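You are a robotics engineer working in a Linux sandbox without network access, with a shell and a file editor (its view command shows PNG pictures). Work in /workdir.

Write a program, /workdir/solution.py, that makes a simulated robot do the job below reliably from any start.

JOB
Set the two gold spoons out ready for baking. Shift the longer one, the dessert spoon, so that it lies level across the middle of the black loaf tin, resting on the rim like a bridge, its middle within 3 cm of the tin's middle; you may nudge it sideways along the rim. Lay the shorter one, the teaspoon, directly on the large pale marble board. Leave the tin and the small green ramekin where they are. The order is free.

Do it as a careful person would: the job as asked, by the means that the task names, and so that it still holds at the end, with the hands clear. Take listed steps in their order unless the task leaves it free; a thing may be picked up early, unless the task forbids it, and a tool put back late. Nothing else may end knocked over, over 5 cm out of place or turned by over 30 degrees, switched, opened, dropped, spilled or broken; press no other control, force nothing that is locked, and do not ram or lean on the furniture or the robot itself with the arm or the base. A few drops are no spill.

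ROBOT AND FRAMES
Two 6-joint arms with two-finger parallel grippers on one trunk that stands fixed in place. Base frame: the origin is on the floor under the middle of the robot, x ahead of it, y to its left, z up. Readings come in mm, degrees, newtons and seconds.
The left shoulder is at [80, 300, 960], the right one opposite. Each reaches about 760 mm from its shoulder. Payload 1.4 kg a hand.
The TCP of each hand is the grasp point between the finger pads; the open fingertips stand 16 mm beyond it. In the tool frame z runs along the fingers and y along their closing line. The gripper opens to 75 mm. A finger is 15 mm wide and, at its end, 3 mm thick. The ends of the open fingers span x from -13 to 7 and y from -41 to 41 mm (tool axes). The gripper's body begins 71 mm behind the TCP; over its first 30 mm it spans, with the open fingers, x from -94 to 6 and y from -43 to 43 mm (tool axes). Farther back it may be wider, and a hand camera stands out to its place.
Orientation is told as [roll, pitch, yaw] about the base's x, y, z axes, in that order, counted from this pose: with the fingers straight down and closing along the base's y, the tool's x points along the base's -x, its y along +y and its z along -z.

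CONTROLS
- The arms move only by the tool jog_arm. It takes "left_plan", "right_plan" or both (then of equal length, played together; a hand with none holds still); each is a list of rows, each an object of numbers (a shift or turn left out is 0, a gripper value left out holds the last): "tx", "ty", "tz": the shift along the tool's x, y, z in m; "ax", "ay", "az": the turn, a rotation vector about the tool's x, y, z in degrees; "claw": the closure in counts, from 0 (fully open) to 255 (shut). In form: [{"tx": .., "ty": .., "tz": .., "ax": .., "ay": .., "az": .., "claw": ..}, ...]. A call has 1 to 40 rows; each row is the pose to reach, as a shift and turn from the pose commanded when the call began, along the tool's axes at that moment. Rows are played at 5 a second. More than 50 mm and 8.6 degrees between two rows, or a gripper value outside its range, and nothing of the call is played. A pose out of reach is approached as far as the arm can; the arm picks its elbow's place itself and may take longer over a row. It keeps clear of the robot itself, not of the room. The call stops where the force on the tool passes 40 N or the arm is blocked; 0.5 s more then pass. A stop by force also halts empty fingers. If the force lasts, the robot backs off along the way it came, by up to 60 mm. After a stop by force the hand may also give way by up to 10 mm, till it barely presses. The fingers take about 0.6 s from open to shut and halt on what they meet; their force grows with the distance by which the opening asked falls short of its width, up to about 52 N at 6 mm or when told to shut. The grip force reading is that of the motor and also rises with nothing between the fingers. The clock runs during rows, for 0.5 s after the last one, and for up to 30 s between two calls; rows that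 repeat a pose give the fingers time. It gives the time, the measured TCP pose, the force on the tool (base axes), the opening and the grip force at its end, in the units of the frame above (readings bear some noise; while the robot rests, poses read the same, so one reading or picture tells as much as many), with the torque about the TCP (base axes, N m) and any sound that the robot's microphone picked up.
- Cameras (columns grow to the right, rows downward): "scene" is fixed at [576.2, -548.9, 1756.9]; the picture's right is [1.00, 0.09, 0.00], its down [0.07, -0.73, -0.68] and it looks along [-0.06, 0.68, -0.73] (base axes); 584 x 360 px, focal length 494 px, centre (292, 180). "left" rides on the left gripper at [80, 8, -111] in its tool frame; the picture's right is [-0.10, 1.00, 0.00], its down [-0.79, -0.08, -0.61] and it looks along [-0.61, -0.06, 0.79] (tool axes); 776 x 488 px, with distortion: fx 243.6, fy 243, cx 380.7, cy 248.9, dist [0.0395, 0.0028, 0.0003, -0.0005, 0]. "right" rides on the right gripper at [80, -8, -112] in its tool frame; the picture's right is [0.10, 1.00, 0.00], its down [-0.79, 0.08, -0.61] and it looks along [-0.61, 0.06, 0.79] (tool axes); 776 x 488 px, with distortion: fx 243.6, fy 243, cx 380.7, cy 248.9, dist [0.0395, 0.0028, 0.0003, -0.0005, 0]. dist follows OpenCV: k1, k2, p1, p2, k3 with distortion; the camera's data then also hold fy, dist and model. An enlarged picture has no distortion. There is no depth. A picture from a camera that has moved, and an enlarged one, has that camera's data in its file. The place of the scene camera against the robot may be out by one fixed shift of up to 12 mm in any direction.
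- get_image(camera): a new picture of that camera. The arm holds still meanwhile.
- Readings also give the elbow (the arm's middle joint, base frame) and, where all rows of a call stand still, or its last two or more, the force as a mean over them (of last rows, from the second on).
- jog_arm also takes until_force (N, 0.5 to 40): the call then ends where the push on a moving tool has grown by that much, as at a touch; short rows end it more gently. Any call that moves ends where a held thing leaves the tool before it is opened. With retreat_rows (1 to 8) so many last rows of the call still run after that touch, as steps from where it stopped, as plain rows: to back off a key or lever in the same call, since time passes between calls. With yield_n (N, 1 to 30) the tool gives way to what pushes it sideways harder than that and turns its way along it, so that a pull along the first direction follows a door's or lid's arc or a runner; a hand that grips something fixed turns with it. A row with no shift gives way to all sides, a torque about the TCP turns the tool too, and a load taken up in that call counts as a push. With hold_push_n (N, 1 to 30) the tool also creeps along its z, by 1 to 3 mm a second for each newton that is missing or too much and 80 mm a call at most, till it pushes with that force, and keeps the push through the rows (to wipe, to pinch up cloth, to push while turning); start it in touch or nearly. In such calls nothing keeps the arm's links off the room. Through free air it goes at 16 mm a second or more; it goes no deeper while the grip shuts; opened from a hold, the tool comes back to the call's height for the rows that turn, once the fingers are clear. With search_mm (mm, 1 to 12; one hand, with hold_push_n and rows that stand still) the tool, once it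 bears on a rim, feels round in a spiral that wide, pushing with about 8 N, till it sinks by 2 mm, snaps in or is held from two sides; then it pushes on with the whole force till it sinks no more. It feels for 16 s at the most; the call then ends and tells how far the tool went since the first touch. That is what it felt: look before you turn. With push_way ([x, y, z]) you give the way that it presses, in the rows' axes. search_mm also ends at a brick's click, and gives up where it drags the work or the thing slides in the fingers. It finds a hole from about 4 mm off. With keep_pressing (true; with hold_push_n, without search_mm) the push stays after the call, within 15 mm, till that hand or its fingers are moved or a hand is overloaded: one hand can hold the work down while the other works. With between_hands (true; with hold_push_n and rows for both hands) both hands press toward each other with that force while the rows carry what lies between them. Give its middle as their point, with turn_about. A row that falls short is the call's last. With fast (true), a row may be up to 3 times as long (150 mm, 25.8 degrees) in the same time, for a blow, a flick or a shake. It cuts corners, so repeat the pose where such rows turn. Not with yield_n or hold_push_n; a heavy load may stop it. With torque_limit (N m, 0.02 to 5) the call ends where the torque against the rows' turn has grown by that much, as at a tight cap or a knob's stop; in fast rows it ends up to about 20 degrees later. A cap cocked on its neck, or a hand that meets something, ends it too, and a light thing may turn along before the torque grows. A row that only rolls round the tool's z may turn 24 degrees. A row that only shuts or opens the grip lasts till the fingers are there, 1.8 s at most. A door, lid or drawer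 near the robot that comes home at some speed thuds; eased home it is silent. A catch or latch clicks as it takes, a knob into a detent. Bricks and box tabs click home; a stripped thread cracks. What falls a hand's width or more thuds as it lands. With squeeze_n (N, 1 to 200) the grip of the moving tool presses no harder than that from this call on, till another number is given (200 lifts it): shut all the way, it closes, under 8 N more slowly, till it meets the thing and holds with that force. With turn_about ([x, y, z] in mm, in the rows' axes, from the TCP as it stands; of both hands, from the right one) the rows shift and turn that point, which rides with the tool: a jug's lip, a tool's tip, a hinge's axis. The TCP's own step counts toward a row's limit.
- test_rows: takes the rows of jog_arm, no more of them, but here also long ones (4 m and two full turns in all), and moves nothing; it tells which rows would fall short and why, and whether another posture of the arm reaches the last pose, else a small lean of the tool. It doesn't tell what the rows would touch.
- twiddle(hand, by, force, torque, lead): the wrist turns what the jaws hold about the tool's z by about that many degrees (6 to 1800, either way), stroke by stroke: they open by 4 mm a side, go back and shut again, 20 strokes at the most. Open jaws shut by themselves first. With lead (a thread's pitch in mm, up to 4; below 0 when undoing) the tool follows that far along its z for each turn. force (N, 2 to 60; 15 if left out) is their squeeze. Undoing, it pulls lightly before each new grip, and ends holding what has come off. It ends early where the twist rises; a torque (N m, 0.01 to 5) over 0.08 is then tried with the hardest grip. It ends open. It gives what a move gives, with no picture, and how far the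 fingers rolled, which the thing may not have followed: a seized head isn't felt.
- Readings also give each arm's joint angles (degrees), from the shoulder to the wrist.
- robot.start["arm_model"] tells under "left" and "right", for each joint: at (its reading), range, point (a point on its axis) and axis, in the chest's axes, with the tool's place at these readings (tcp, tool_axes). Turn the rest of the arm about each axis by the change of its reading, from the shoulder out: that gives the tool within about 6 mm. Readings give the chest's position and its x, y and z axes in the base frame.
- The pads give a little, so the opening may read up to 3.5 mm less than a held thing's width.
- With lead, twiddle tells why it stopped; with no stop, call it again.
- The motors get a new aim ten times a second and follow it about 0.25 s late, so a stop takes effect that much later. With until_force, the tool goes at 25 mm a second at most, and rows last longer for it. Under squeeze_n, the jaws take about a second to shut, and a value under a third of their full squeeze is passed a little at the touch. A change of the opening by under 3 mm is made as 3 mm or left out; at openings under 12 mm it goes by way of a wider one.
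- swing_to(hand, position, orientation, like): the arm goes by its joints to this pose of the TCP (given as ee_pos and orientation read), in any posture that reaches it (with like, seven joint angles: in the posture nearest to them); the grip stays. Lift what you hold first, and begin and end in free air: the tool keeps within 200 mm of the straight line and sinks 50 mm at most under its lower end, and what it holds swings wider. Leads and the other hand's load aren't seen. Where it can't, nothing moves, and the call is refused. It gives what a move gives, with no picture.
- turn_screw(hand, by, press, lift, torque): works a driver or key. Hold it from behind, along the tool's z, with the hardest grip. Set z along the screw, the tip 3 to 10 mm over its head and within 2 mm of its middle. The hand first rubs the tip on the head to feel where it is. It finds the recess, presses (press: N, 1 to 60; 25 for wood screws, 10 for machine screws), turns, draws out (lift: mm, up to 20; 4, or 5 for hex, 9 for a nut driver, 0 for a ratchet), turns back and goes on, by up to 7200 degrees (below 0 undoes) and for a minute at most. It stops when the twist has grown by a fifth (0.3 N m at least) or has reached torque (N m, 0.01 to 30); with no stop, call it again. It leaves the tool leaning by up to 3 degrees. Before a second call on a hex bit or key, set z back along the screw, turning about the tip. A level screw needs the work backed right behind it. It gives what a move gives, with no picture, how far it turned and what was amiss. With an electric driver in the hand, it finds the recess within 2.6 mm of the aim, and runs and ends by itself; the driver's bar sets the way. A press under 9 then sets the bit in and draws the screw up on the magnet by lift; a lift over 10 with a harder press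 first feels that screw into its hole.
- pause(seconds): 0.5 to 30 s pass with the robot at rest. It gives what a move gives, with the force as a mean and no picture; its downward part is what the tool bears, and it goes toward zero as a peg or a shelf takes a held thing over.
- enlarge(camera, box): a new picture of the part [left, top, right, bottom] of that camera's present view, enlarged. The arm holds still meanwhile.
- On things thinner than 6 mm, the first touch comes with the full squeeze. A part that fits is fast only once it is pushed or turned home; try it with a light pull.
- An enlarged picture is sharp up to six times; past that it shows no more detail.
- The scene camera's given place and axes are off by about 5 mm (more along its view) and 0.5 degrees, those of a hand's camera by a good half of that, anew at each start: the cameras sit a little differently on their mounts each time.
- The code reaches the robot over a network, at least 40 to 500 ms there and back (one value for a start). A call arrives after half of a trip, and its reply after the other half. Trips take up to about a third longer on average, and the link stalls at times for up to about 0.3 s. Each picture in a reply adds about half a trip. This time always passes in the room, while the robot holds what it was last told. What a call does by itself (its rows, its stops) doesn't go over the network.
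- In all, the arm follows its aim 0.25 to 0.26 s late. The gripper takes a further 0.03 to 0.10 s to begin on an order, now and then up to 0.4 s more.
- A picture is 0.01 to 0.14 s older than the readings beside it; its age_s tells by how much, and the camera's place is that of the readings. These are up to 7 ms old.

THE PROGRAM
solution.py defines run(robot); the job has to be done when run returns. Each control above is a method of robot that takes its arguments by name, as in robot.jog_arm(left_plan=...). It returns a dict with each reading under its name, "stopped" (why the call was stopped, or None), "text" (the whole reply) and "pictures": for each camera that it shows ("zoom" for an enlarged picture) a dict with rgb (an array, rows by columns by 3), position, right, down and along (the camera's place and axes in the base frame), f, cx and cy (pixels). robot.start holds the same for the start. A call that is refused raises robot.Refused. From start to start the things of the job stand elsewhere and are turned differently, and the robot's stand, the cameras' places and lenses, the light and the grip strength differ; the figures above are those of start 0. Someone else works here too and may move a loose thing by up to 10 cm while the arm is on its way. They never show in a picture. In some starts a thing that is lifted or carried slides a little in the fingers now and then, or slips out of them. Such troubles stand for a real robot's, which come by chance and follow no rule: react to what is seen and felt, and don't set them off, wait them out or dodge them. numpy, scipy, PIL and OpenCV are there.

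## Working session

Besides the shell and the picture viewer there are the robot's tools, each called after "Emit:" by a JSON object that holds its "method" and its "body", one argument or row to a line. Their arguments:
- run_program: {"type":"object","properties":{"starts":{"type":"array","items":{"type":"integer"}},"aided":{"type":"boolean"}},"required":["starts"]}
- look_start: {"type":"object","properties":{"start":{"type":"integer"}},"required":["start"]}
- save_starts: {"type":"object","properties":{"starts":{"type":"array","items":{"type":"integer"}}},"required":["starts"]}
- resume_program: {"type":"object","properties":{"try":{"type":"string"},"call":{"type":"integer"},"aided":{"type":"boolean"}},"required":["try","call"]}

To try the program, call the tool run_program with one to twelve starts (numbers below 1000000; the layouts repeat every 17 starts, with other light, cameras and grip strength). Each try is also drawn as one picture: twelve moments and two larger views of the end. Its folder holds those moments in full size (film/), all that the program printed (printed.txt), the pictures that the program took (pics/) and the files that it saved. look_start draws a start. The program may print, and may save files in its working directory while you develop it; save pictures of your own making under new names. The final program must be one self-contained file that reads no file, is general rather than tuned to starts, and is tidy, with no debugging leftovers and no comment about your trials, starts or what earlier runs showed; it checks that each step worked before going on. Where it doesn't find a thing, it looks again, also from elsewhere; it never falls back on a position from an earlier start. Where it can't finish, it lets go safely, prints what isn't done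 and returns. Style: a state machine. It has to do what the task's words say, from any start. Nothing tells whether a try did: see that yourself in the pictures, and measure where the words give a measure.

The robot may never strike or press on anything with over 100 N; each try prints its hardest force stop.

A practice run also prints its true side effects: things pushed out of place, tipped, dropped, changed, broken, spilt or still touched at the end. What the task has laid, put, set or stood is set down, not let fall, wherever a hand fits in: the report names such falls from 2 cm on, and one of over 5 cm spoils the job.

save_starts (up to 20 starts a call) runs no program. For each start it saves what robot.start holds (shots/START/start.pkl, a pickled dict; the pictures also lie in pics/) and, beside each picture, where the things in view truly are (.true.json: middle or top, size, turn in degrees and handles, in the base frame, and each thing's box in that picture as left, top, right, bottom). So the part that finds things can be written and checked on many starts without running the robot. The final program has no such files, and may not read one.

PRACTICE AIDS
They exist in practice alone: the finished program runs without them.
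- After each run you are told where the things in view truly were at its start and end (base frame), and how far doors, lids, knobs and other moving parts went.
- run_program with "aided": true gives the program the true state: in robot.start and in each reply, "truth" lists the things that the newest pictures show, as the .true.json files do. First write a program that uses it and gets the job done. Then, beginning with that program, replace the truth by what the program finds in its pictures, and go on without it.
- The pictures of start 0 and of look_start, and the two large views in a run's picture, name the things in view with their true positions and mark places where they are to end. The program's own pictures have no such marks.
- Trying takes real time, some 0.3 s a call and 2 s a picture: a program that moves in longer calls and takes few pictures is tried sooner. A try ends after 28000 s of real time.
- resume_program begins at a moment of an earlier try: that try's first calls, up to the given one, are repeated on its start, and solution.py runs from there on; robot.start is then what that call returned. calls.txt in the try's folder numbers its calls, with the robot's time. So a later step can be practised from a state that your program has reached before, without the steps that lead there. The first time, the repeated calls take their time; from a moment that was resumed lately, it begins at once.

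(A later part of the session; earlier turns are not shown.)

```bash
cd /workdir/dev; cat p2_vision.py p3_search.py
```

```text
# ----------------------------------------------------------------------------- vision

class View:
    """One picture, from a camera that sits at `mount` on the body `rig`."""

    def __init__(self, picture, rig, mount):
        self.rig, self.mount, self.stated_pose = rig, mount, camera_pose(picture)
        self.focal = np.array([picture["f"], picture.get("fy", picture["f"])], float)
        self.centre = np.array([picture["cx"], picture["cy"]], float)
        self.distortion = np.asarray(picture.get("dist", np.zeros(5)), float)
        self.rgb = picture["rgb"]
        self.size = np.array(self.rgb.shape[1::-1])
        self.channels = self._colour_channels()

    def _colour_channels(self):
        """How gold, green and dark each pixel is, whatever the light; about 1 on such a thing."""
        log = np.log(cv2.GaussianBlur(self.rgb.astype(np.float32), (0, 0), 0.6) + 12)
        red, blue = log[..., 0] - log[..., 1], log[..., 2] - log[..., 1]
        bright = (self.rgb[..., 1] >= np.percentile(self.rgb[..., 1], 55)) & (np.abs(blue) < 0.3)
        red, blue = red - np.median(red[bright]), blue - np.median(blue[bright])
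        gold = np.minimum(-blue, 2 * red - blue) - 2 * np.maximum(red - 0.35, 0)
        dark = (np.median(log[..., 1][bright]) - log[..., 1]) / 0.7
        return {"gold": np.clip(gold / 0.9, 0, 1),
                "green": np.clip(np.minimum(-red, 0.03 - blue) / 0.1, 0, 1) * (gold < 0.35),
                "dark": dark,
                "black": np.clip(dark - 0.3, 0, 1) * np.clip(3 - 10 * red, 0, 1)}

    @property
    def camera(self):
        return self.rig.pose @ self.mount

    @property
    def eye(self):
        return self.camera[:3, 3]

    def _local(self, points):
        camera = self.camera
        return (points - camera[:3, 3]) @ camera[:3, :3]

    def project(self, points):
        local = self._local(points)
        x, y = np.moveaxis(local[..., :2] / np.maximum(local[..., 2:], 1.0), -1, 0)
        k1, k2, p1, p2, k3 = self.distortion
        r2 = np.minimum(x * x + y * y, 9.0)
        radial = 1 + r2 * (k1 + r2 * (k2 + r2 * k3))
        return self.centre + self.focal * np.stack([x * radial + 2 * p1 * x * y + p2 * (r2 + 2 * x * x),
                                                    y * radial + 2 * p2 * x * y + p1 * (r2 + 2 * y * y)], -1)

    def frames(self, points, margin=4):
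        pixels = self.project(points)
        inside = (pixels > margin) & (pixels < self.size - 1 - margin)
        return inside.all(-1) & (self._local(points)[..., 2] > 15)

    def sample(self, colour, pixels):
        indices = np.moveaxis(pixels[..., ::-1], -1, 0) - 0.5
        return map_coordinates(self.channels[colour], indices, order=1, mode="nearest")

    def colour_at(self, colour, points):
        return self.sample(colour, self.project(points)) * self.frames(points, 0)


def camera_pose(picture):
    axes = np.column_stack([picture["right"], picture["down"], picture["along"]])
    return pose_of(picture["position"], Rotation.from_matrix(axes).as_matrix())


class Camera:
    """The robot's camera of that name, which sits at `mount` on the body `rig`."""

    def __init__(self, robot, name, rig, mount):
        self.robot, self.name, self.rig, self.mount = robot, name, rig, mount
        self.whole = None

    def view(self):
        self.whole = View(self.robot.get_image(camera=self.name)["pictures"][self.name], self.rig, self.mount)
        return self.whole

    def close_up(self, points):
        """An enlargement of the part of the last view that holds the points."""
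        size, pixels = self.whole.size, self.whole.project(points)
        half = size / 2 * np.clip(((np.ptp(pixels, axis=0) + 24) / size).max(), 1 / 5, 1)
        centre = np.clip((pixels.min(0) + pixels.max(0)) / 2, half, size - half)
        box = np.rint(np.r_[centre - half, centre + half]).astype(int).tolist()
        picture = self.robot.enlarge(camera=self.name, box=box)["pictures"]["zoom"]
        stand = Body("stand", pose=self.whole.camera)
        return View(picture, stand, inverse(self.whole.stated_pose) @ camera_pose(picture))


class Outline:
    """Points on a body's visible outline in one view, and the edges found near them."""

    def __init__(self, view, body, others, search):
        self.view, self.body = view, body
        found = [self._match(*self._visible(body.parts, others, body.colour), body.colour, search)]
        if body.mouth is not None:
            found.append(self._match(*self._visible([body.mouth], others, None), "dark", search))
        self.points, self.normals, self.edges, self.weights = map(np.concatenate, zip(*found))

    def _visible(self, parts, others, colour):
        """Samples the parts' outline wherever nothing hides it and no such colour lies behind it."""
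        view, body = self.view, self.body
        eye = body.local(view.eye)
        points, outward = [], []
        for part in parts:
            edges = part.outline(eye)
            along = edges[:, 1] - edges[:, 0]
            side = unit(np.cross(along, edges[:, 0] - eye))
            side *= np.sign(((edges[:, 0] - part.points.mean(0)) * side).sum(1))[:, None]
            angles = np.linalg.norm(unit(edges[:, 1] - eye) - unit(edges[:, 0] - eye), axis=1)
            ends = np.r_[0, np.cumsum(angles * view.focal[0])]
            places = np.arange(2, ends[-1], max(4, ends[-1] / 220))
            index = np.searchsorted(ends, places) - 1
            share = (places - ends[index]) / (ends[index + 1] - ends[index])
            points.append(edges[index, 0] + along[index] * share[:, None])
            outward.append(side[index])
        points, outward = np.vstack(points), np.vstack(outward) @ body.pose[:3, :3].T
        world = apply(body.pose, points)
        pixel = np.linalg.norm(world - view.eye, axis=1, keepdims=True) / view.focal[0]
        keep = view.frames(world)
        if body.mouth is not None:
            keep &= points[:, 2] > 10  # The foot is lost in its shadow.
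        if colour is None:  # Only the near side of a mouth, seen from above, makes a clear edge.
            sight = unit(world - view.eye)
            keep &= (outward[:, 2] < 0.1) & (sight[:, 2] < -0.12)
        for other in {body, *others} - ({body} if colour is None else set()):
            for offset in (2.5,) if other is body else (-3.0, 3.0):
                targets = (world + outward * pixel * offset)[keep]
                keep[keep] = ~other.hides(view.eye, targets, np.inf if other.colour == colour else 0.999)
        if body.colour != "gold":  # A spoon may lie here that has not been found yet.
            keep &= np.max([view.colour_at("gold", world + outward * pixel * offset) for offset in (-3, 3)], 0) < 0.4
        world, outward = world[keep], outward[keep]
        pixels = view.project(world)
        tangents = view.project(world + 0.05 * unit(np.cross(outward, world - view.eye))) - pixels
        normals = unit(tangents[:, ::-1] * [1, -1])
        normals *= np.sign(((view.project(world + 0.05 * outward) - pixels) * normals).sum(1))[:, None]
        return points[keep], pixels, normals

    def _match(self, points, pixels, normals, colour, search):
        """Looks up to `search` pixels along each normal for the place where the colour ends."""
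        offsets = np.arange(-search - 4, search + 4.1, 0.5)
        lines = pixels[:, None] + offsets[:, None] * normals[:, None]
        tangents = normals[:, None, ::-1] * [1, -1]
        profile = np.mean([self.view.sample(colour, lines + side * tangents) for side in (-1.5, 0, 1.5)], 0)
        drop = -7 * gaussian_filter1d(profile, 2.0, axis=1, order=1, mode="nearest")
        peaks = (drop >= np.roll(drop, 1, 1)) & (drop >= np.roll(drop, -1, 1))
        nearness = np.exp(-0.5 * (offsets / search) ** 2) * (np.abs(offsets) <= search)
        best = np.clip((drop * peaks * nearness).argmax(1), 1, len(offsets) - 2)
        before, peak, after = (drop[np.arange(len(best)), best + k] for k in (-1, 0, 1))
        curvature = np.minimum(before - 2 * peak + after, -1e-6)
        offset = offsets[best] + np.clip(0.25 * (before - after) / curvature, -0.5, 0.5)
        weights = np.clip((peak - 0.08) / 0.3, 0, 1) * (np.abs(offset) <= search)
        return points, normals, pixels + offset[:, None] * normals, weights

    def misses(self):
        pixels = self.view.project(apply(self.body.pose, self.points))
        return ((pixels - self.edges) * self.normals).sum(1)

    def agreeing(self):
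        return (np.abs(self.misses()) < 2) & (self.weights > 0.05)


def fit(sightings, freedom, searches):
    """Moves bodies until their outlines lie on the edges in the pictures.

    sightings: (view, body, bodies that may hide it). freedom: for each body that may
    move, how far (three shifts, three turns) it is likely to. Returns the agreement.
    """
    bodies = list(freedom)
    origins = [body.pose for body in bodies]
    stiffness = np.concatenate([1 / np.maximum(freedom[body], 1e-6) ** 2 for body in bodies])
    for search in searches:
        outlines = [Outline(*sighting, search) for sighting in sightings]
        for tolerance in (search, search / 2, search / 3):
            normal = np.diag(stiffness)
            gradient = stiffness * np.concatenate([difference(b.pose, o) for b, o in zip(bodies, origins)])
            for outline in outlines:
                world, miss = apply(outline.body.pose, outline.points), outline.misses()
                pixels = outline.view.project(world)
                slope = np.stack([((outline.view.project(world + 0.01 * axis) - pixels) * outline.normals).sum(1)
                                  for axis in np.eye(3)], 1) / 0.01
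                jacobian = np.zeros((len(world), 6 * len(bodies)))
                for k, body in enumerate(bodies):
                    sign = int(body is outline.body) - int(body is outline.view.rig)
                    jacobian[:, 6 * k:6 * k + 6] = sign * np.c_[slope, np.cross(world - body.position, slope)]
                scale = max(tolerance, 1.2)
                weights = outline.weights / (1 + (miss / scale) ** 2) ** 2 / (2 * scale) ** 2
                normal += jacobian.T @ (jacobian * weights[:, None])
                gradient += jacobian.T @ (miss * weights)
            for body, step in zip(bodies, np.linalg.solve(normal, -gradient).reshape(-1, 6)):
                body.pose = stepped(body.pose, step)
    return agreement(sightings)


def agreement(sightings):
    """The share of each sighting's outline that lies on an edge in the picture, and the number of its points."""
    agreeing = [Outline(*sighting, 4).agreeing() for sighting in sightings]
    counts = np.array([len(good) for good in agreeing])
    return np.array([good.sum() for good in agreeing]) / np.maximum(counts, 1), counts


def absent(shares, counts, least):
    """Which outlines are well in sight, yet hardly show."""
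    return (shares < least) & (counts > 30)


def freedom_of(xy=0.0, z=0.0, lean=0.0, yaw=0.0):
    return np.array([xy, xy, z, lean * DEG, lean * DEG, yaw * DEG])


# ----------------------------------------------------------------------------- search

WORKSPACE_MIDDLE = np.array([620.0, 0.0, 925.0])  # Before the robot, at about the height of a worktop.
WORKSPACE_HALF_SIZE = (380, 520)
CELL = 2.0
SURE, PLAUSIBLE = 0.72, 0.5  # Shares of an outline that agree with a picture.


def grid(half_size):
    """Level points around the origin; the first index runs along x."""
    x, y = np.meshgrid(*(np.arange(-half, half + 1, CELL) for half in half_size), indexing="ij")
    return np.stack([x, y, 0 * x], -1)


def along_sight(view, points, z):
    """Where the lines of sight through the points meet the level z."""
    return view.eye + (points - view.eye) * np.expand_dims((z - view.eye[2]) / (points[..., 2] - view.eye[2]), -1)


def likely_poses(view, body, parts, level, yaws, known):
    """The few upright poses at a level in which these parts of the body best cover its colour, edge on edge."""
    middle = np.r_[WORKSPACE_MIDDLE[:2], level]
    places = middle + grid(WORKSPACE_HALF_SIZE)
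    tops = places + body.height * UP
    reach = int((body.length / 2 + 10) / CELL)

    def cover(shapes, pose, size):
        """How many of the shapes show in each cell of a grid around the middle."""
        masks = []
        for part in shapes:
            seen = along_sight(view, apply(pose, part.points), level + body.height)
            corners = np.rint((seen - middle)[:, :2] / CELL + np.floor_divide(size, 2)).astype(np.int32)
            masks.append(cv2.fillConvexPoly(np.zeros(size, np.float32), cv2.convexHull(corners[:, ::-1].copy()), 1))
        return sum(masks)

    def template(yaw):
        return cover(parts, flat_pose(middle, yaw), (2 * reach + 1,) * 2)

    fill = view.colour_at("black" if body.colour == "dark" else body.colour, tops)
    slope = np.gradient(cv2.GaussianBlur(view.colour_at(body.colour, tops), (0, 0), 1))
    slope /= np.hypot(*slope) + 0.15
    if body.colour != "gold":
        slope *= maximum_filter(view.colour_at("gold", tops), 5) < 0.3
    for other in known:
        if other.colour == body.colour:
            free = maximum_filter(cover(other.parts, other.pose, fill.shape), 7) == 0
            fill, slope = fill * free, slope * free
    edges = -np.gradient(slope[0], axis=0) - np.gradient(slope[1], axis=1)  # Sums to the slope round a patch.
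    evidence = 2 * edges / np.hypot(*np.gradient(template(0))).sum() + 0.5 * fill / template(0).sum()
    best, best_yaw = np.zeros_like(evidence), np.zeros_like(evidence)
    for yaw in yaws:
        score = cv2.filter2D(evidence, -1, template(yaw), borderType=cv2.BORDER_CONSTANT)
        best, best_yaw = np.maximum(score, best), np.where(score > best, yaw, best_yaw)
    peaks = np.argwhere((best == maximum_filter(best, 31)) & (best > 0.3))
    peaks = sorted(map(tuple, peaks), key=lambda peak: -best[peak])[:4]
    return [flat_pose(places[peak], best_yaw[peak]) for peak in peaks]


def level_poses(view, worktop, spoon, guess):
    """The spoon as seen in `guess`, on each level that could bear it."""
    board = worktop.board.position[2]
    levels = np.array([board - Board.THICKNESS, board, board + Vessel.FLOOR, worktop.ramekin.top, worktop.tin.top])
    middles, ends = (along_sight(view, point, levels + spoon.THICKNESS)
                     for point in apply(guess, combinations([0, 20], [0], [spoon.THICKNESS])))
    poses = flat_pose(middles - spoon.THICKNESS * UP, np.arctan2(*(ends - middles).T[1::-1]))
    return poses[worktop.bears(spoon, poses, 2.5)]


def fallen_poses(views, worktop, spoon, guess):
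    """The poses at any slant and roll that best cover the gold; `guess` gives their line in the first view."""
    sight = unit(guess[:3, 3] - views[0].eye)
    line = unit(guess[:3, 0] - (guess[:3, 0] @ sight) * sight)
    slide, height, swing = combinations(np.arange(-42, 67, 6), np.arange(-14, 80, 4), np.arange(0, 360, 5) * DEG).T
    along = np.outer(np.cos(swing), line) + np.outer(np.sin(swing), sight)
    across = unit(np.cross(UP, along))
    middles = along_sight(views[0], guess[:3, 3] + np.outer(slide, line), worktop.board.position[2] + height)
    poses = pose_of(middles, np.stack([along, across, np.cross(along, across)], -1))[np.abs(along[:, 2]) < 0.85]
    poses = poses[worktop.bears(spoon, poses, 10)]

    def gold(points):
        return sum(np.minimum(2 * view.colour_at("gold", apply(poses, points)), 1).sum(1) for view in views)

    poses = poses[np.argsort(gold(spoon.around) - gold(spoon.within))[:3]]
    return np.concatenate([spoon.rolled(poses, roll * DEG) for roll in (0, -60, 60, -120, 120, 180)])


def frame_evidence(shade, shown, span, length):
    """At each cell: signs of two edges along the second index, `span` apart, with no edge between them."""
    def mean(image, across, along):
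        return cv2.blur(image, (along, across))

    def most(image, across):
        return cv2.dilate(image, np.ones((across, 1)))

    half = int(span / 2 / CELL)
    step = np.abs(mean(np.gradient(shade, axis=0) * shown, 1, 21))
    crest = (step - mean(step, 9, 1)) * (step == most(step, 5))
    line = mean(most(np.clip(crest / 0.011, 0, 1), 3) * shown, 1, int(length / CELL))
    inside = most(line, 2 * half - 7) + 2 * mean(line, 2 * half - 7, 1)
    side = np.minimum((line + 0.045) / (mean(shown, 1, int(length / CELL)) + 0.15), 0.7)
    return np.roll(side, half, 0) + np.roll(side, -half, 0) - inside


def fit_board(view, worktop, others):
    """Finds the rectangle under the vessels that has straight edges all round and none inside."""
    board = worktop.board
    middle = np.mean([vessel.position for vessel in worktop.vessels], axis=0)
    cells = grid((420, 420))
    coarse = middle + cells[::3, ::3]
    hidden = np.any([body.hides(view.eye, coarse.reshape(-1, 3)) for body in others], axis=0)
    hidden = maximum_filter(hidden.reshape(coarse.shape[:2]) | ~view.frames(coarse), 3)
    shown = cv2.resize(np.float32(~hidden), cells.shape[:2])
    shade = cv2.GaussianBlur(view.colour_at("dark", middle + cells), (0, 0), 0.7)
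    feet = np.vstack([apply(vessel.pose, vessel.ring(vessel.width / 4, 0)) for vessel in worktop.vessels])
    best = -np.inf
    for yaw in np.arange(0, 180, 1.0):
        frame = flat_pose(middle, yaw * DEG)
        matrix = cv2.getRotationMatrix2D((len(cells) // 2,) * 2, -yaw, 1)
        turned, valid = (cv2.warpAffine(image, matrix, image.shape) for image in (shade, shown))
        score = frame_evidence(turned, valid, board.length, board.width) \
            + frame_evidence(turned.T, valid.T, board.width, board.length).T
        spread = np.abs(cells[:, :1, :1] - apply(inverse(frame), feet)).max(1)
        score[~np.outer(spread[:, 0] < board.length / 2, spread[:, 1] < board.width / 2)] = -np.inf
        peak = np.unravel_index(score.argmax(), score.shape)
        if score[peak] > best:
            best, board.pose = score[peak], frame @ pose_of(cells[peak])
    return best / 4


class Survey:
    """A search for all the things, which may go on from one camera to the next.

    A trial is a list of sightings, poses from which to fit a thing to them, and the fit's freedom.
    """

    def __init__(self, worktop, hands):
        self.worktop, self.hands = worktop, hands
        self.found = []
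        self.evidence = {}  # For each thing, the sightings that it was found by.

    @property
    def missing(self):
        worktop = self.worktop
        return [thing for thing in (*worktop.vessels, worktop.board, *worktop.spoons) if thing not in self.found]

    @property
    def landmarks(self):
        return [thing for thing in self.worktop.things if thing in self.found]

    def search(self, camera):
        """Looks for what is missing. Each thing is needed to find the later ones, but for the spoons."""
        camera.view()
        for thing in self.missing:
            if self._find(thing, camera):
                self.found.append(thing)
            elif thing not in self.worktop.spoons:
                break

    def confirm(self, spoon, view):
        """Settles with a view from another side how the spoon lies: one view leaves its height and slant open."""
        sightings = [self.evidence[spoon][0], self._sighting(view, spoon)]
        return self._fit(spoon, [*self._level_trials(sightings, spoon.pose), self._fallen_trial(sightings, spoon.pose)])

    def _find(self, thing, camera):
        worktop = self.worktop
        if thing is worktop.board:
            view = camera.close_up(np.vstack([vessel.position + ellipse(270, 270, 0) for vessel in worktop.vessels]))
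            return fit_board(view, worktop, self.landmarks + [hand.shadow() for hand in self.hands]) > 0.15
        trials = self._vessel_trials if thing in worktop.vessels else self._spoon_trials
        return self._fit(thing, trials(thing, camera))

    def _fit(self, thing, trials):
        """Takes the trials in turn, and leaves the thing where its outline agrees best."""
        best, best_pose = PLAUSIBLE, None
        known_pose, lead = thing.pose, 0.0
        for sightings, poses, freedom in trials:
            view = sightings[0][0]
            for thing.pose in poses:
                reach = np.clip(5 * view.focal[0] / np.linalg.norm(thing.position - view.eye), 4, 16)
                shares, counts = fit(sightings, {thing: freedom}, np.geomspace(reach, 3, 5))
                share = np.mean(shares * counts / (counts + 10))
                if share > best + lead:
                    best, best_pose, self.evidence[thing] = share, thing.pose, sightings
            if best >= SURE:
                break
            lead = 0.0 if best_pose is None else 0.04  # A less likely trial has to be clearly better.
        thing.pose = known_pose if best_pose is None else best_pose
        return best_pose is not None

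    def _sighting(self, view, thing):
        others = [body for body in self.landmarks if body is not thing]
        return view, thing, others + [hand.likeness() for hand in self.hands]

    def _vessel_trials(self, vessel, camera):
        tin = self.worktop.tin
        if vessel is tin:
            level, yaws, freedom = WORKSPACE_MIDDLE[2], np.arange(0, 180, 2.5), freedom_of(xy=20, z=20, yaw=4)
        else:
            level, yaws, freedom = tin.position[2], np.zeros(1), freedom_of(xy=10)
        for guess in likely_poses(camera.whole, vessel, [vessel.parts[0], vessel.mouth], level, yaws * DEG, []):
            near = camera.close_up(apply(guess, np.vstack([part.points for part in vessel.parts])))
            yield [self._sighting(near, vessel)], [guess], freedom

    def _spoon_trials(self, spoon, camera):
        """First the whole spoon lying level; then its handle alone, beginning where the spoon last was."""
        level, yaws = self.worktop.ramekin.top, np.arange(0, 360, 4) * DEG
        places = [spoon.position] if spoon.position.any() else []
        for guess in likely_poses(camera.whole, spoon, spoon.parts, level, yaws, self.landmarks):
            places.append(guess[:3, 3])
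            near = camera.close_up(apply(guess, spoon.skin))
            yield from self._level_trials([self._sighting(near, spoon)], guess)
        for place in places[:3]:
            near = camera.close_up(place + ellipse(110, 110, 0))
            lines = likely_poses(near, spoon, spoon.parts[1:], level, yaws[:45], self.landmarks)
            for line in sorted(lines, key=lambda line: np.ptp(near.project(np.array([line[:3, 3], place])), 0).sum())[:2]:
                yield self._fallen_trial([self._sighting(near, spoon)], line)

    def _level_trials(self, sightings, guess):
        view, spoon, _ = sightings[0]
        poses = level_poses(view, self.worktop, spoon, guess)
        return [(sightings, variant, freedom_of(xy=6, yaw=4)) for variant in (poses, spoon.overturned(poses))]

    def _fallen_trial(self, sightings, guess):
        views, spoon = [sighting[0] for sighting in sightings], sightings[0][1]
        return sightings, fallen_poses(views, self.worktop, spoon, guess), freedom_of(6, 3, 10, 4)
```

```bash
cd /workdir/dev; cat p4_arm.py p5_plan.py
```

```text
# ------------------------------------------------------------------------------- arms

FULL_OPENING, WORKING_OPENING = 75.0, 20.0
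PINCH_POINT = np.array([0.5, 0.0, 12.0])  # Between the ends of the pads.
FINGER_CORNER = np.array([6.5, 0.0, 16.0])  # The lowest point of a finger that leans forward.


def finger_parts(opening):
    """Both fingertips, then both finger roots, in the tool frame."""
    def section(sign, z, x_from, x_to, thickness, relief):
        return combinations([x_from, x_to], sign * (opening / 2 + np.array([relief, thickness])), [z])

    tip, waist, root = (16, -5, 6.5, 2.6, 0), (-12, -27, 6.9, 7.9, 0.4), (-54, -60, 6.1, 26, 1.2)
    return [Convex(section(sign, *a), section(sign, *b))
            for a, b in ((tip, waist), (waist, root)) for sign in (-1, 1)]


def palm_parts(opening):
    """The fingers' carriers, the gripper's body and its motor."""
    half = opening / 2 + 27
    return [Convex(combinations([-88, 6.5], [-half, half], [-71, -53])),
            Convex(combinations([-94, 6.5], [-45, 45], [-101, -69])),
            Convex(ellipse(30, 30, -101, -44, 8), ellipse(30, 30, -195, -44, 8))]


def camera_parts(mount):
    """The camera's housing and its stalk."""
    square = combinations([0], [-5, 5], [-5, 5])
    return [Convex(apply(mount, combinations([-11, 11], [-11, 11], [-22, 0]))),
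            Convex(square + [-15, 0, -112], square + apply(mount, -11 * UP[None]))]


HAND_SKIN = wireframe(finger_parts(WORKING_OPENING) + palm_parts(WORKING_OPENING), 8)
FINGERTIPS = combinations([-5, 6.5], [-WORKING_OPENING / 2 - 2, WORKING_OPENING / 2 + 2], [16])


def tool_rotation(heading, tilt):
    """Fingers that lean from straight down toward `heading` by `tilt`, closing level."""
    return about(UP, heading) @ about(LEFT, -tilt) @ FINGERS_DOWN


class Arm:
    """What an arm can reach: a pivot, three joints in one upright plane, and a swing and a roll."""
    SHOULDER_OFFSET, UPPER_ARM, FOREARM, WRIST_LINK = 20.0, 264.0, 252.3, 74.0
    ELBOW_STRAIGHT = 13.8 * DEG
    WRIST = np.array([-44.0, 0.0, -166.5])

    def __init__(self, start, side):
        model = start["arm_model"][side]
        chest = pose_of(start["chest position"], np.transpose(start["chest axes"]))
        pivot, shoulder = apply(chest, np.array(model["point"][:2], float))
        self.pivot = np.r_[pivot[:2], shoulder[2]]
        self.ranges = np.radians(model["range"])[[1, 3, 4, 5, 6]]
        self.ranges[1, 0] = self.ELBOW_STRAIGHT + 20 * DEG

    def solve(self, poses):
        """The joint angles from the shoulder out, and the places of shoulder, elbow and wrist joints."""
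        wrist = poses[..., :3, :3] @ self.WRIST + poses[..., :3, 3]
        outward = unit((wrist - self.pivot) * (AHEAD + LEFT))
        sideways = np.cross(UP, outward)
        x, fingers = poses[..., :3, 0], poses[..., :3, 2]

        def dot(a, b):
            return (a * b).sum(-1)

        def direction(pitch):
            return np.sin(pitch)[..., None] * outward + np.cos(pitch)[..., None] * UP

        link_pitch = np.arctan2(dot(fingers, outward), fingers[..., 2]) % (2 * np.pi)
        shoulder = self.pivot + self.SHOULDER_OFFSET * outward
        forearm_end = wrist - self.WRIST_LINK * direction(link_pitch)
        span = forearm_end - shoulder
        bend = np.arccos(np.clip((dot(span, span) - self.UPPER_ARM ** 2 - self.FOREARM ** 2)
                                 / (2 * self.UPPER_ARM * self.FOREARM), -1, 1))
        lift = np.arctan2(dot(span, outward), span[..., 2]) \
            - np.arctan2(self.FOREARM * np.sin(bend), self.UPPER_ARM + self.FOREARM * np.cos(bend))
        elbow = bend + self.ELBOW_STRAIGHT
        swing_axis = direction(link_pitch + np.pi / 2)
        roll = np.arctan2(dot(np.cross(swing_axis, x), fingers), dot(swing_axis, x))
        angles = np.stack([lift, elbow, link_pitch - lift - elbow, np.arccos(dot(fingers, sideways)), roll], -1)
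        return angles, [shoulder, shoulder + self.UPPER_ARM * direction(lift), forearm_end, wrist]

    def slack(self, poses):
        """How far the tightest joint stays from its limit; negative where a pose is out of reach."""
        angles = self.solve(poses)[0]
        return np.minimum(angles - self.ranges[:, 0], self.ranges[:, 1] - angles).min(-1)


class Setback(Exception):
    """A step did not go as planned."""


class Hand(Body):
    """A gripper. Its pose is the arm's reading, corrected by what its camera last saw."""
    PLAY = np.array([0.62, 0.35, 0.3]) * DEG  # How far friction lets shoulder, elbow and wrist trail their command.

    def __init__(self, robot, side):
        super().__init__(side)
        self.robot, self.arm = robot, Arm(robot.start, side)
        self.reading = self.pose
        self._take(robot.start)
        self.home = self.reading
        self.camera = Camera(robot, side, self, self._find_mount(robot.start["pictures"][side]))
        self.skin = np.vstack([HAND_SKIN, wireframe(camera_parts(self.camera.mount), 8)])
        self.trail = np.zeros(3)
        self.handicap = 0.0  # Grows with each setback, so that the other hand gets a turn.

    def _take(self, reply):
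        rotation = Rotation.from_euler("xyz", reply[f"{self.name}_orientation"], degrees=True)
        error = self.error
        self.reading = pose_of(reply[f"{self.name}_ee_pos"], rotation.as_matrix() @ FINGERS_DOWN)
        self.pose = stepped(self.reading, error)
        self.opening = reply[f"{self.name}_grip_width"]
        self.parts = finger_parts(self.opening) + palm_parts(self.opening)

    def _find_mount(self, picture):
        """The camera's pose in the tool frame, refined by where the fingers show in its picture."""
        camera = Body("camera", pose=inverse(self.reading) @ camera_pose(picture))
        fingers, palm = Body("fingers", parts=self.parts[:4]), Body("palm", parts=self.parts[4:])
        fit([(View(picture, camera, pose_of()), fingers, [palm])],
            {camera: freedom_of(3, 3, 0.3, 0.3)}, (12, 8, 5, 3, 3))
        return camera.pose

    def likeness(self):
        """The hand as it stands now, for pictures that are used after it has moved on."""
        return Body(self.name, parts=self.parts, pose=self.pose)

    def shadow(self):
        """The hand and its arm, drawn generously, as what they may hide from the scene camera."""
        joints = [*self.arm.solve(self.reading)[1], apply(self.reading, np.array([[-44.0, 0, -60]]))[0]]
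        ball = 58 * unit(combinations(*[(-1, 0, 1)] * 3))
        links = [Convex(self.local(a + ball), self.local(b + ball)) for a, b in itertools.pairwise(joints)]
        return Body(self.name, parts=self.parts + links, pose=self.pose)

    @property
    def error(self):
        return difference(self.pose, self.reading)

    @property
    def holds(self):
        """Whether the shut fingers have something like a handle between them."""
        return 0.8 < self.opening < 14

    def as_read(self, poses):
        """What the arm would read with the hand at these poses."""
        return pose_of(poses[..., :3, 3] - self.error[:3], turn(-self.error[3:]) @ poses[..., :3, :3])

    def slack(self, poses):
        return self.arm.slack(self.as_read(poses))

    def _play(self, rows, **options):
        reply = self.robot.jog_arm(**{f"{self.name}_plan": rows}, **options)
        self._take(reply)
        if reply["stopped"]:
            self.trail = np.zeros(3)
            raise Setback(f"the {self.name} arm {reply['stopped']}")

    def move(self, target, pace=30.0):
        """Goes straight to the target by about `pace` mm a row, leading each joint that reverses by its play."""
        shift, angle = np.linalg.norm(difference(target, self.pose).reshape(2, 3), axis=1)
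        path = self.as_read(between(self.pose, target, min(int(max(shift, 300 * angle) / pace), 39) + 2))
        angles, joints = self.arm.solve(path)
        rows, trail = [], self.trail
        for row in range(1, len(path)):
            trail = np.clip(trail + 7 * (angles[row] - angles[row - 1])[:3], -self.PLAY, self.PLAY)
            axis = unit(np.cross(UP, joints[0][row] - self.arm.pivot))
            lead = sum(extra * np.r_[np.cross(axis, path[row, :3, 3] - joint[row]), axis]
                       for extra, joint in zip(trail - self.trail, joints))
            shift, angle = difference(stepped(path[row], lead), self.reading).reshape(2, 3) @ self.reading[:3, :3]
            rows.append(dict(zip(("tx", "ty", "tz", "ax", "ay", "az"), np.r_[shift / 1000, angle / DEG].tolist())))
        self._play(rows)
        self.trail = trail
        if distance(self.pose, target) > 35:
            raise Setback(f"the {self.name} arm fell short")

    def settle(self, target, tolerance=1.2, tries=4):
        """Takes up what the soft joints leave of the way to the target."""
        for _ in range(tries):
            if np.abs(difference(target, self.pose) * [1, 1, 0.5, 50, 50, 50]).max() < tolerance:
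                break
            self.move(target, pace=8)

    def creep(self, target, stride=15.0, **settling):
        """Follows the straight line to the target closely, in short calls."""
        for pose in between(self.pose, target, int(distance(self.pose, target) / stride) + 2)[1:]:
            self.move(pose, pace=6)
        self.settle(target, **settling)

    def open_to(self, opening, **options):
        self._play([{"claw": round(255 * (1 - opening / FULL_OPENING))}] * 3, **options)

    def register(self, things):
        """Finds the hand's pose among the things from a new picture; returns the things that are out of place."""
        view, start = self.camera.view(), self.pose
        sightings = [(view, thing, things + [self]) for thing in things]
        best, best_pose = 0.4, None
        for offset in sorted(combinations(*[(-30, 0, 30)] * 2, [0]), key=np.linalg.norm):
            self.pose = shifted(start, view.camera[:3, :3] @ offset)
            fit(sightings, {self: freedom_of(15, 15, 4, 4)}, (40, 30, 22, 16, 10, 6))
            shares, counts = fit(sightings, {self: freedom_of(3, 3, 1, 1)}, (6, 4, 3))
            overall = shares @ np.sqrt(counts) / (np.sqrt(counts).sum() + 1)
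            if overall > best:
                best, best_pose = overall, self.pose
            if best >= SURE:
                break
        self.pose = start if best_pose is None else best_pose
        if best_pose is None:
            raise Setback(f"the {self.name} camera does not show the things as expected")
        return list(itertools.compress(things, absent(*agreement(sightings), 0.4)))

# --------------------------------------------------------------------------- planning

HOVER = 22.0  # Height over the grip from which the fingers come straight in.
PINCH_DEPTH, NUDGE_DEPTH = 5.0, 11.0  # How far the fingertips reach below the handle.


@dataclass
class Plan:
    hand: Hand
    spoon: Spoon
    grip: np.ndarray  # The hand's pose in the spoon's frame.
    goal: np.ndarray  # The spoon's pose at the end.
    cost: float
    sliding: bool = False


def shortfall(value, least, ample):
    """A cost that is 0 from `ample` on, 4 at `least` and infinite below that."""
    return np.where(value < least, np.inf, 4 * np.maximum((ample - value) / (ample - least), 0) ** 2)


def cheapest(costs, least, surcharge):
    """Index and total of the smallest costs + surcharge(indices) under `least`, asking for few surcharges."""
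    order = np.argsort(costs)
    best = None
    for first in range(0, len(order), 500):
        batch = order[first:first + 500]
        if costs[batch[0]] >= least:
            break
        totals = costs[batch] + surcharge(batch)
        if totals.min() < least:
            best, least = batch[totals.argmin()], totals.min()
    return best, least


def landed(worktop, poses):
    """Hand poses, raised where the fingertips would be below the floor."""
    tips = apply(poses, FINGERTIPS)
    rise = np.maximum((worktop.floor(tips) - tips[..., 2]).max(-1), 0)
    return shifted(poses, rise[..., None] * UP)


def way_out(spoon, pose):
    """The upward direction in which fingers at this pose come off the handle without touching it."""
    direction = unit(np.cross(spoon.pose[:3, 0], pose[:3, 1]))
    return direction * np.sign(direction[2])


def clearance(worktop, hand, poses, spoon=None):
    """The hand's distance from everything but `spoon`. The fingertips may touch the floor."""
    points = apply(poses, hand.skin)
    over_floor = (points[..., 2] - worktop.floor(points))[..., hand.skin[:, 2] < -10]
    return np.minimum(worktop.gap(points, spoon).min(-1), over_floor.min(-1))


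def reach_cost(hand, poses):
    """For having the hand at these poses and just over them."""
    return shortfall(np.minimum(hand.slack(poses), hand.slack(shifted(poses, HOVER * UP))) / DEG, 2.5, 10)


def grips_on(spoon, depth, rolls):
    """Hand poses in the spoon's frame with the fingers astride the handle, and their costs."""
    balance = -0.05 * spoon.length
    facing, tilt, roll, along = combinations(
        (0, np.pi), np.arange(2, 85, 3) * DEG, np.multiply(rolls, DEG),
        np.arange(spoon.neck + 12, spoon.length / 2 - 15, 6)).T
    upright = tool_rotation(facing, tilt)
    position = -upright @ PINCH_POINT
    position[:, 2] = -depth - (upright @ FINGER_CORNER)[:, 2]
    unrolled = pose_of(position + np.outer(along, AHEAD), upright)
    costs = ((tilt / DEG - 30) / 18) ** 2 + (roll / DEG / 12) ** 2 + ((along - balance) / 15) ** 2
    costs += shortfall(spoon.bowl_gap(apply(spoon.frame @ unrolled, HAND_SKIN[HAND_SKIN[:, 2] > -60])).min(-1), 3, 7)
    end = apply(inverse(unrolled), spoon.underside[-1:])[:, 0]
    costs[(end[:, 2] < -45) & (end[:, 0] < 14)] = np.inf  # The handle would meet the palm.
    return pose_of(rotation=about(AHEAD, roll)) @ unrolled, costs


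def choose(worktop, hands, spoon, grips, grip_costs, goals, goal_costs):
    """The cheapest hand, grip and goal that are within reach and clear at both ends."""
    best = None
    starts = landed(worktop, spoon.frame @ grips)
    grip_costs = np.where(distance(starts, spoon.frame @ grips) > PINCH_DEPTH + 1, np.inf, grip_costs)
    for hand in hands:
        def cost_at(poses):
            poses = landed(worktop, poses)
            costs = reach_cost(hand, poses)
            within = np.isfinite(costs)
            costs[within] += shortfall(clearance(worktop, hand, poses[within], spoon), 4, 13)
            return costs

        costs = grip_costs + reach_cost(hand, starts)
        usable = np.argsort(costs)[:min(np.isfinite(costs).sum(), 300)]
        costs = grip_costs[usable] + hand.handicap + cost_at(starts[usable])
        pair, cost = cheapest(np.add.outer(costs, goal_costs).ravel(), best.cost if best else np.inf,
                              lambda pairs: cost_at(goals[pairs % len(goals)] @ grips[usable[pairs // len(goals)]]))
        if pair is not None:
            best = Plan(hand, spoon, grips[usable[pair // len(goals)]], goals[pair % len(goals)], cost)
    return best


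def bridge_pose(tin, spoon, side, offset=0.0):
    """The spoon square across the tin, its bowl on the rim and its handle toward the tin's side * y."""
    across = -(tin.width - tin.rim) / 2 - spoon.bowl_middle
    return tin.pose @ flat_pose([offset, side * across, tin.height], side * np.pi / 2)


def bridges(tin, spoon):
    """Whether the spoon lies level across the tin, anywhere along it."""
    placed = inverse(tin.pose) @ spoon.frame
    return (abs(placed[2, 3] - tin.height) < 4 and abs(placed[2, 0]) < 4 * DEG and abs(placed[0, 0]) < np.sin(20 * DEG)
            and abs(placed[1, 3]) < 16 and abs(placed[0, 3]) < tin.length / 2 - 15)


def in_place(worktop, spoon):
    if spoon is worktop.dessert_spoon:
        return bridges(worktop.tin, spoon) and np.hypot(*worktop.tin.local(spoon.position)[:2]) < 20
    skin = apply(spoon.pose, spoon.skin)
    heights = worktop.board.local(skin)[:, 2]
    return -5 < heights.min() and heights.max() < spoon.height + 6 and worktop.board.inset(skin).min() > 0


def make_plan(worktop, hands, spoon):
    if spoon is worktop.dessert_spoon and bridges(worktop.tin, spoon):
        return plan_nudge(worktop, hands)
    return plan_carry(worktop, hands, spoon, *grips_on(spoon, PINCH_DEPTH, range(-42, 43, 7)))


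def plan_nudge(worktop, hands):
    """Sliding the dessert spoon along the rim, as near to the tin's middle as a hand can follow."""
    tin, spoon = worktop.tin, worktop.dessert_spoon
    side = np.sign(spoon.pose[:3, 0] @ tin.pose[:3, 1])
    start = tin.local(spoon.position)[0]
    offsets = np.arange(0, max(abs(start) - 10, 1), 5)
    goals = np.array([bridge_pose(tin, spoon, side, np.sign(start) * offset) for offset in offsets])
    costs = (np.minimum(offsets, 20) / 7) ** 2 + np.maximum(offsets - 15, 0)
    plan = choose(worktop, hands, spoon, *grips_on(spoon, NUDGE_DEPTH, range(-54, 55, 6)), goals, costs)
    return plan and replace(plan, sliding=True)


def plan_carry(worktop, hands, spoon, grips, grip_costs):
    if spoon is worktop.teaspoon:
        goals, costs = board_places(worktop, spoon)
    else:
        goals, costs = np.array([bridge_pose(worktop.tin, spoon, side) for side in (-1, 1)]), 0
    costs = costs + (wrapped(yaw_of(goals) - yaw_of(spoon.pose)) / (35 * DEG)) ** 2 + distance(goals, spoon.pose) / 100
    goals, costs = goals[np.isfinite(costs)], costs[np.isfinite(costs)]
    if abs(pitch_of(spoon.pose)) > 5 * DEG:  # It may stay aslant, and level out in the fingers as it is set down.
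        goals = np.concatenate([goals, goals @ pose_of(rotation=about(LEFT, pitch_of(spoon.pose)))])
        costs = np.r_[costs, costs + 2]
    return choose(worktop, hands, spoon, grips, grip_costs, goals, costs)


def board_places(worktop, spoon):
    """Poses of the spoon flat on the board, and costs that grow near an edge or another thing."""
    board = worktop.board
    x, y, yaw = combinations(np.arange(-188, 189, 8), np.arange(-132, 133, 12),
                             yaw_of(spoon.pose) - yaw_of(board.pose) + np.arange(-60, 61, 12) * DEG).T
    places = board.pose @ flat_pose(np.c_[x, y, 0 * x], yaw)
    points = apply(places, spoon.skin[::4])
    free = np.min([-vessel.inset(points) for vessel in worktop.vessels] + [worktop.gap(points, spoon)], axis=0)
    return places, 2 * shortfall(board.inset(points).min(-1), 14, 50) + shortfall(free.min(-1), 7, 28)


def route(worktop, hand, target, margin, held=None):
    """Two poses, over the hand and over the target and as low as can be, with a clear way between them."""
    if held is not None:
        load = apply(inverse(hand.pose) @ held.pose, held.skin)
    for rise, drop in sorted(itertools.product(range(0, 130, 6), repeat=2), key=lambda pair: 2 * pair[0] + pair[1]):
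        path = between(shifted(hand.pose, rise * UP), shifted(target, drop * UP), 16)
        if hand.slack(path[1:]).min() < 0:
            continue
        if held is not None:
            points = apply(path, load)
            if min(worktop.gap(points, held).min(), (points[..., 2] - worktop.floor(points)).min()) < margin:
                continue
        if clearance(worktop, hand, path, held).min() >= margin:
            return path[0], path[-1]
    raise Setback("there is no clear way")
```

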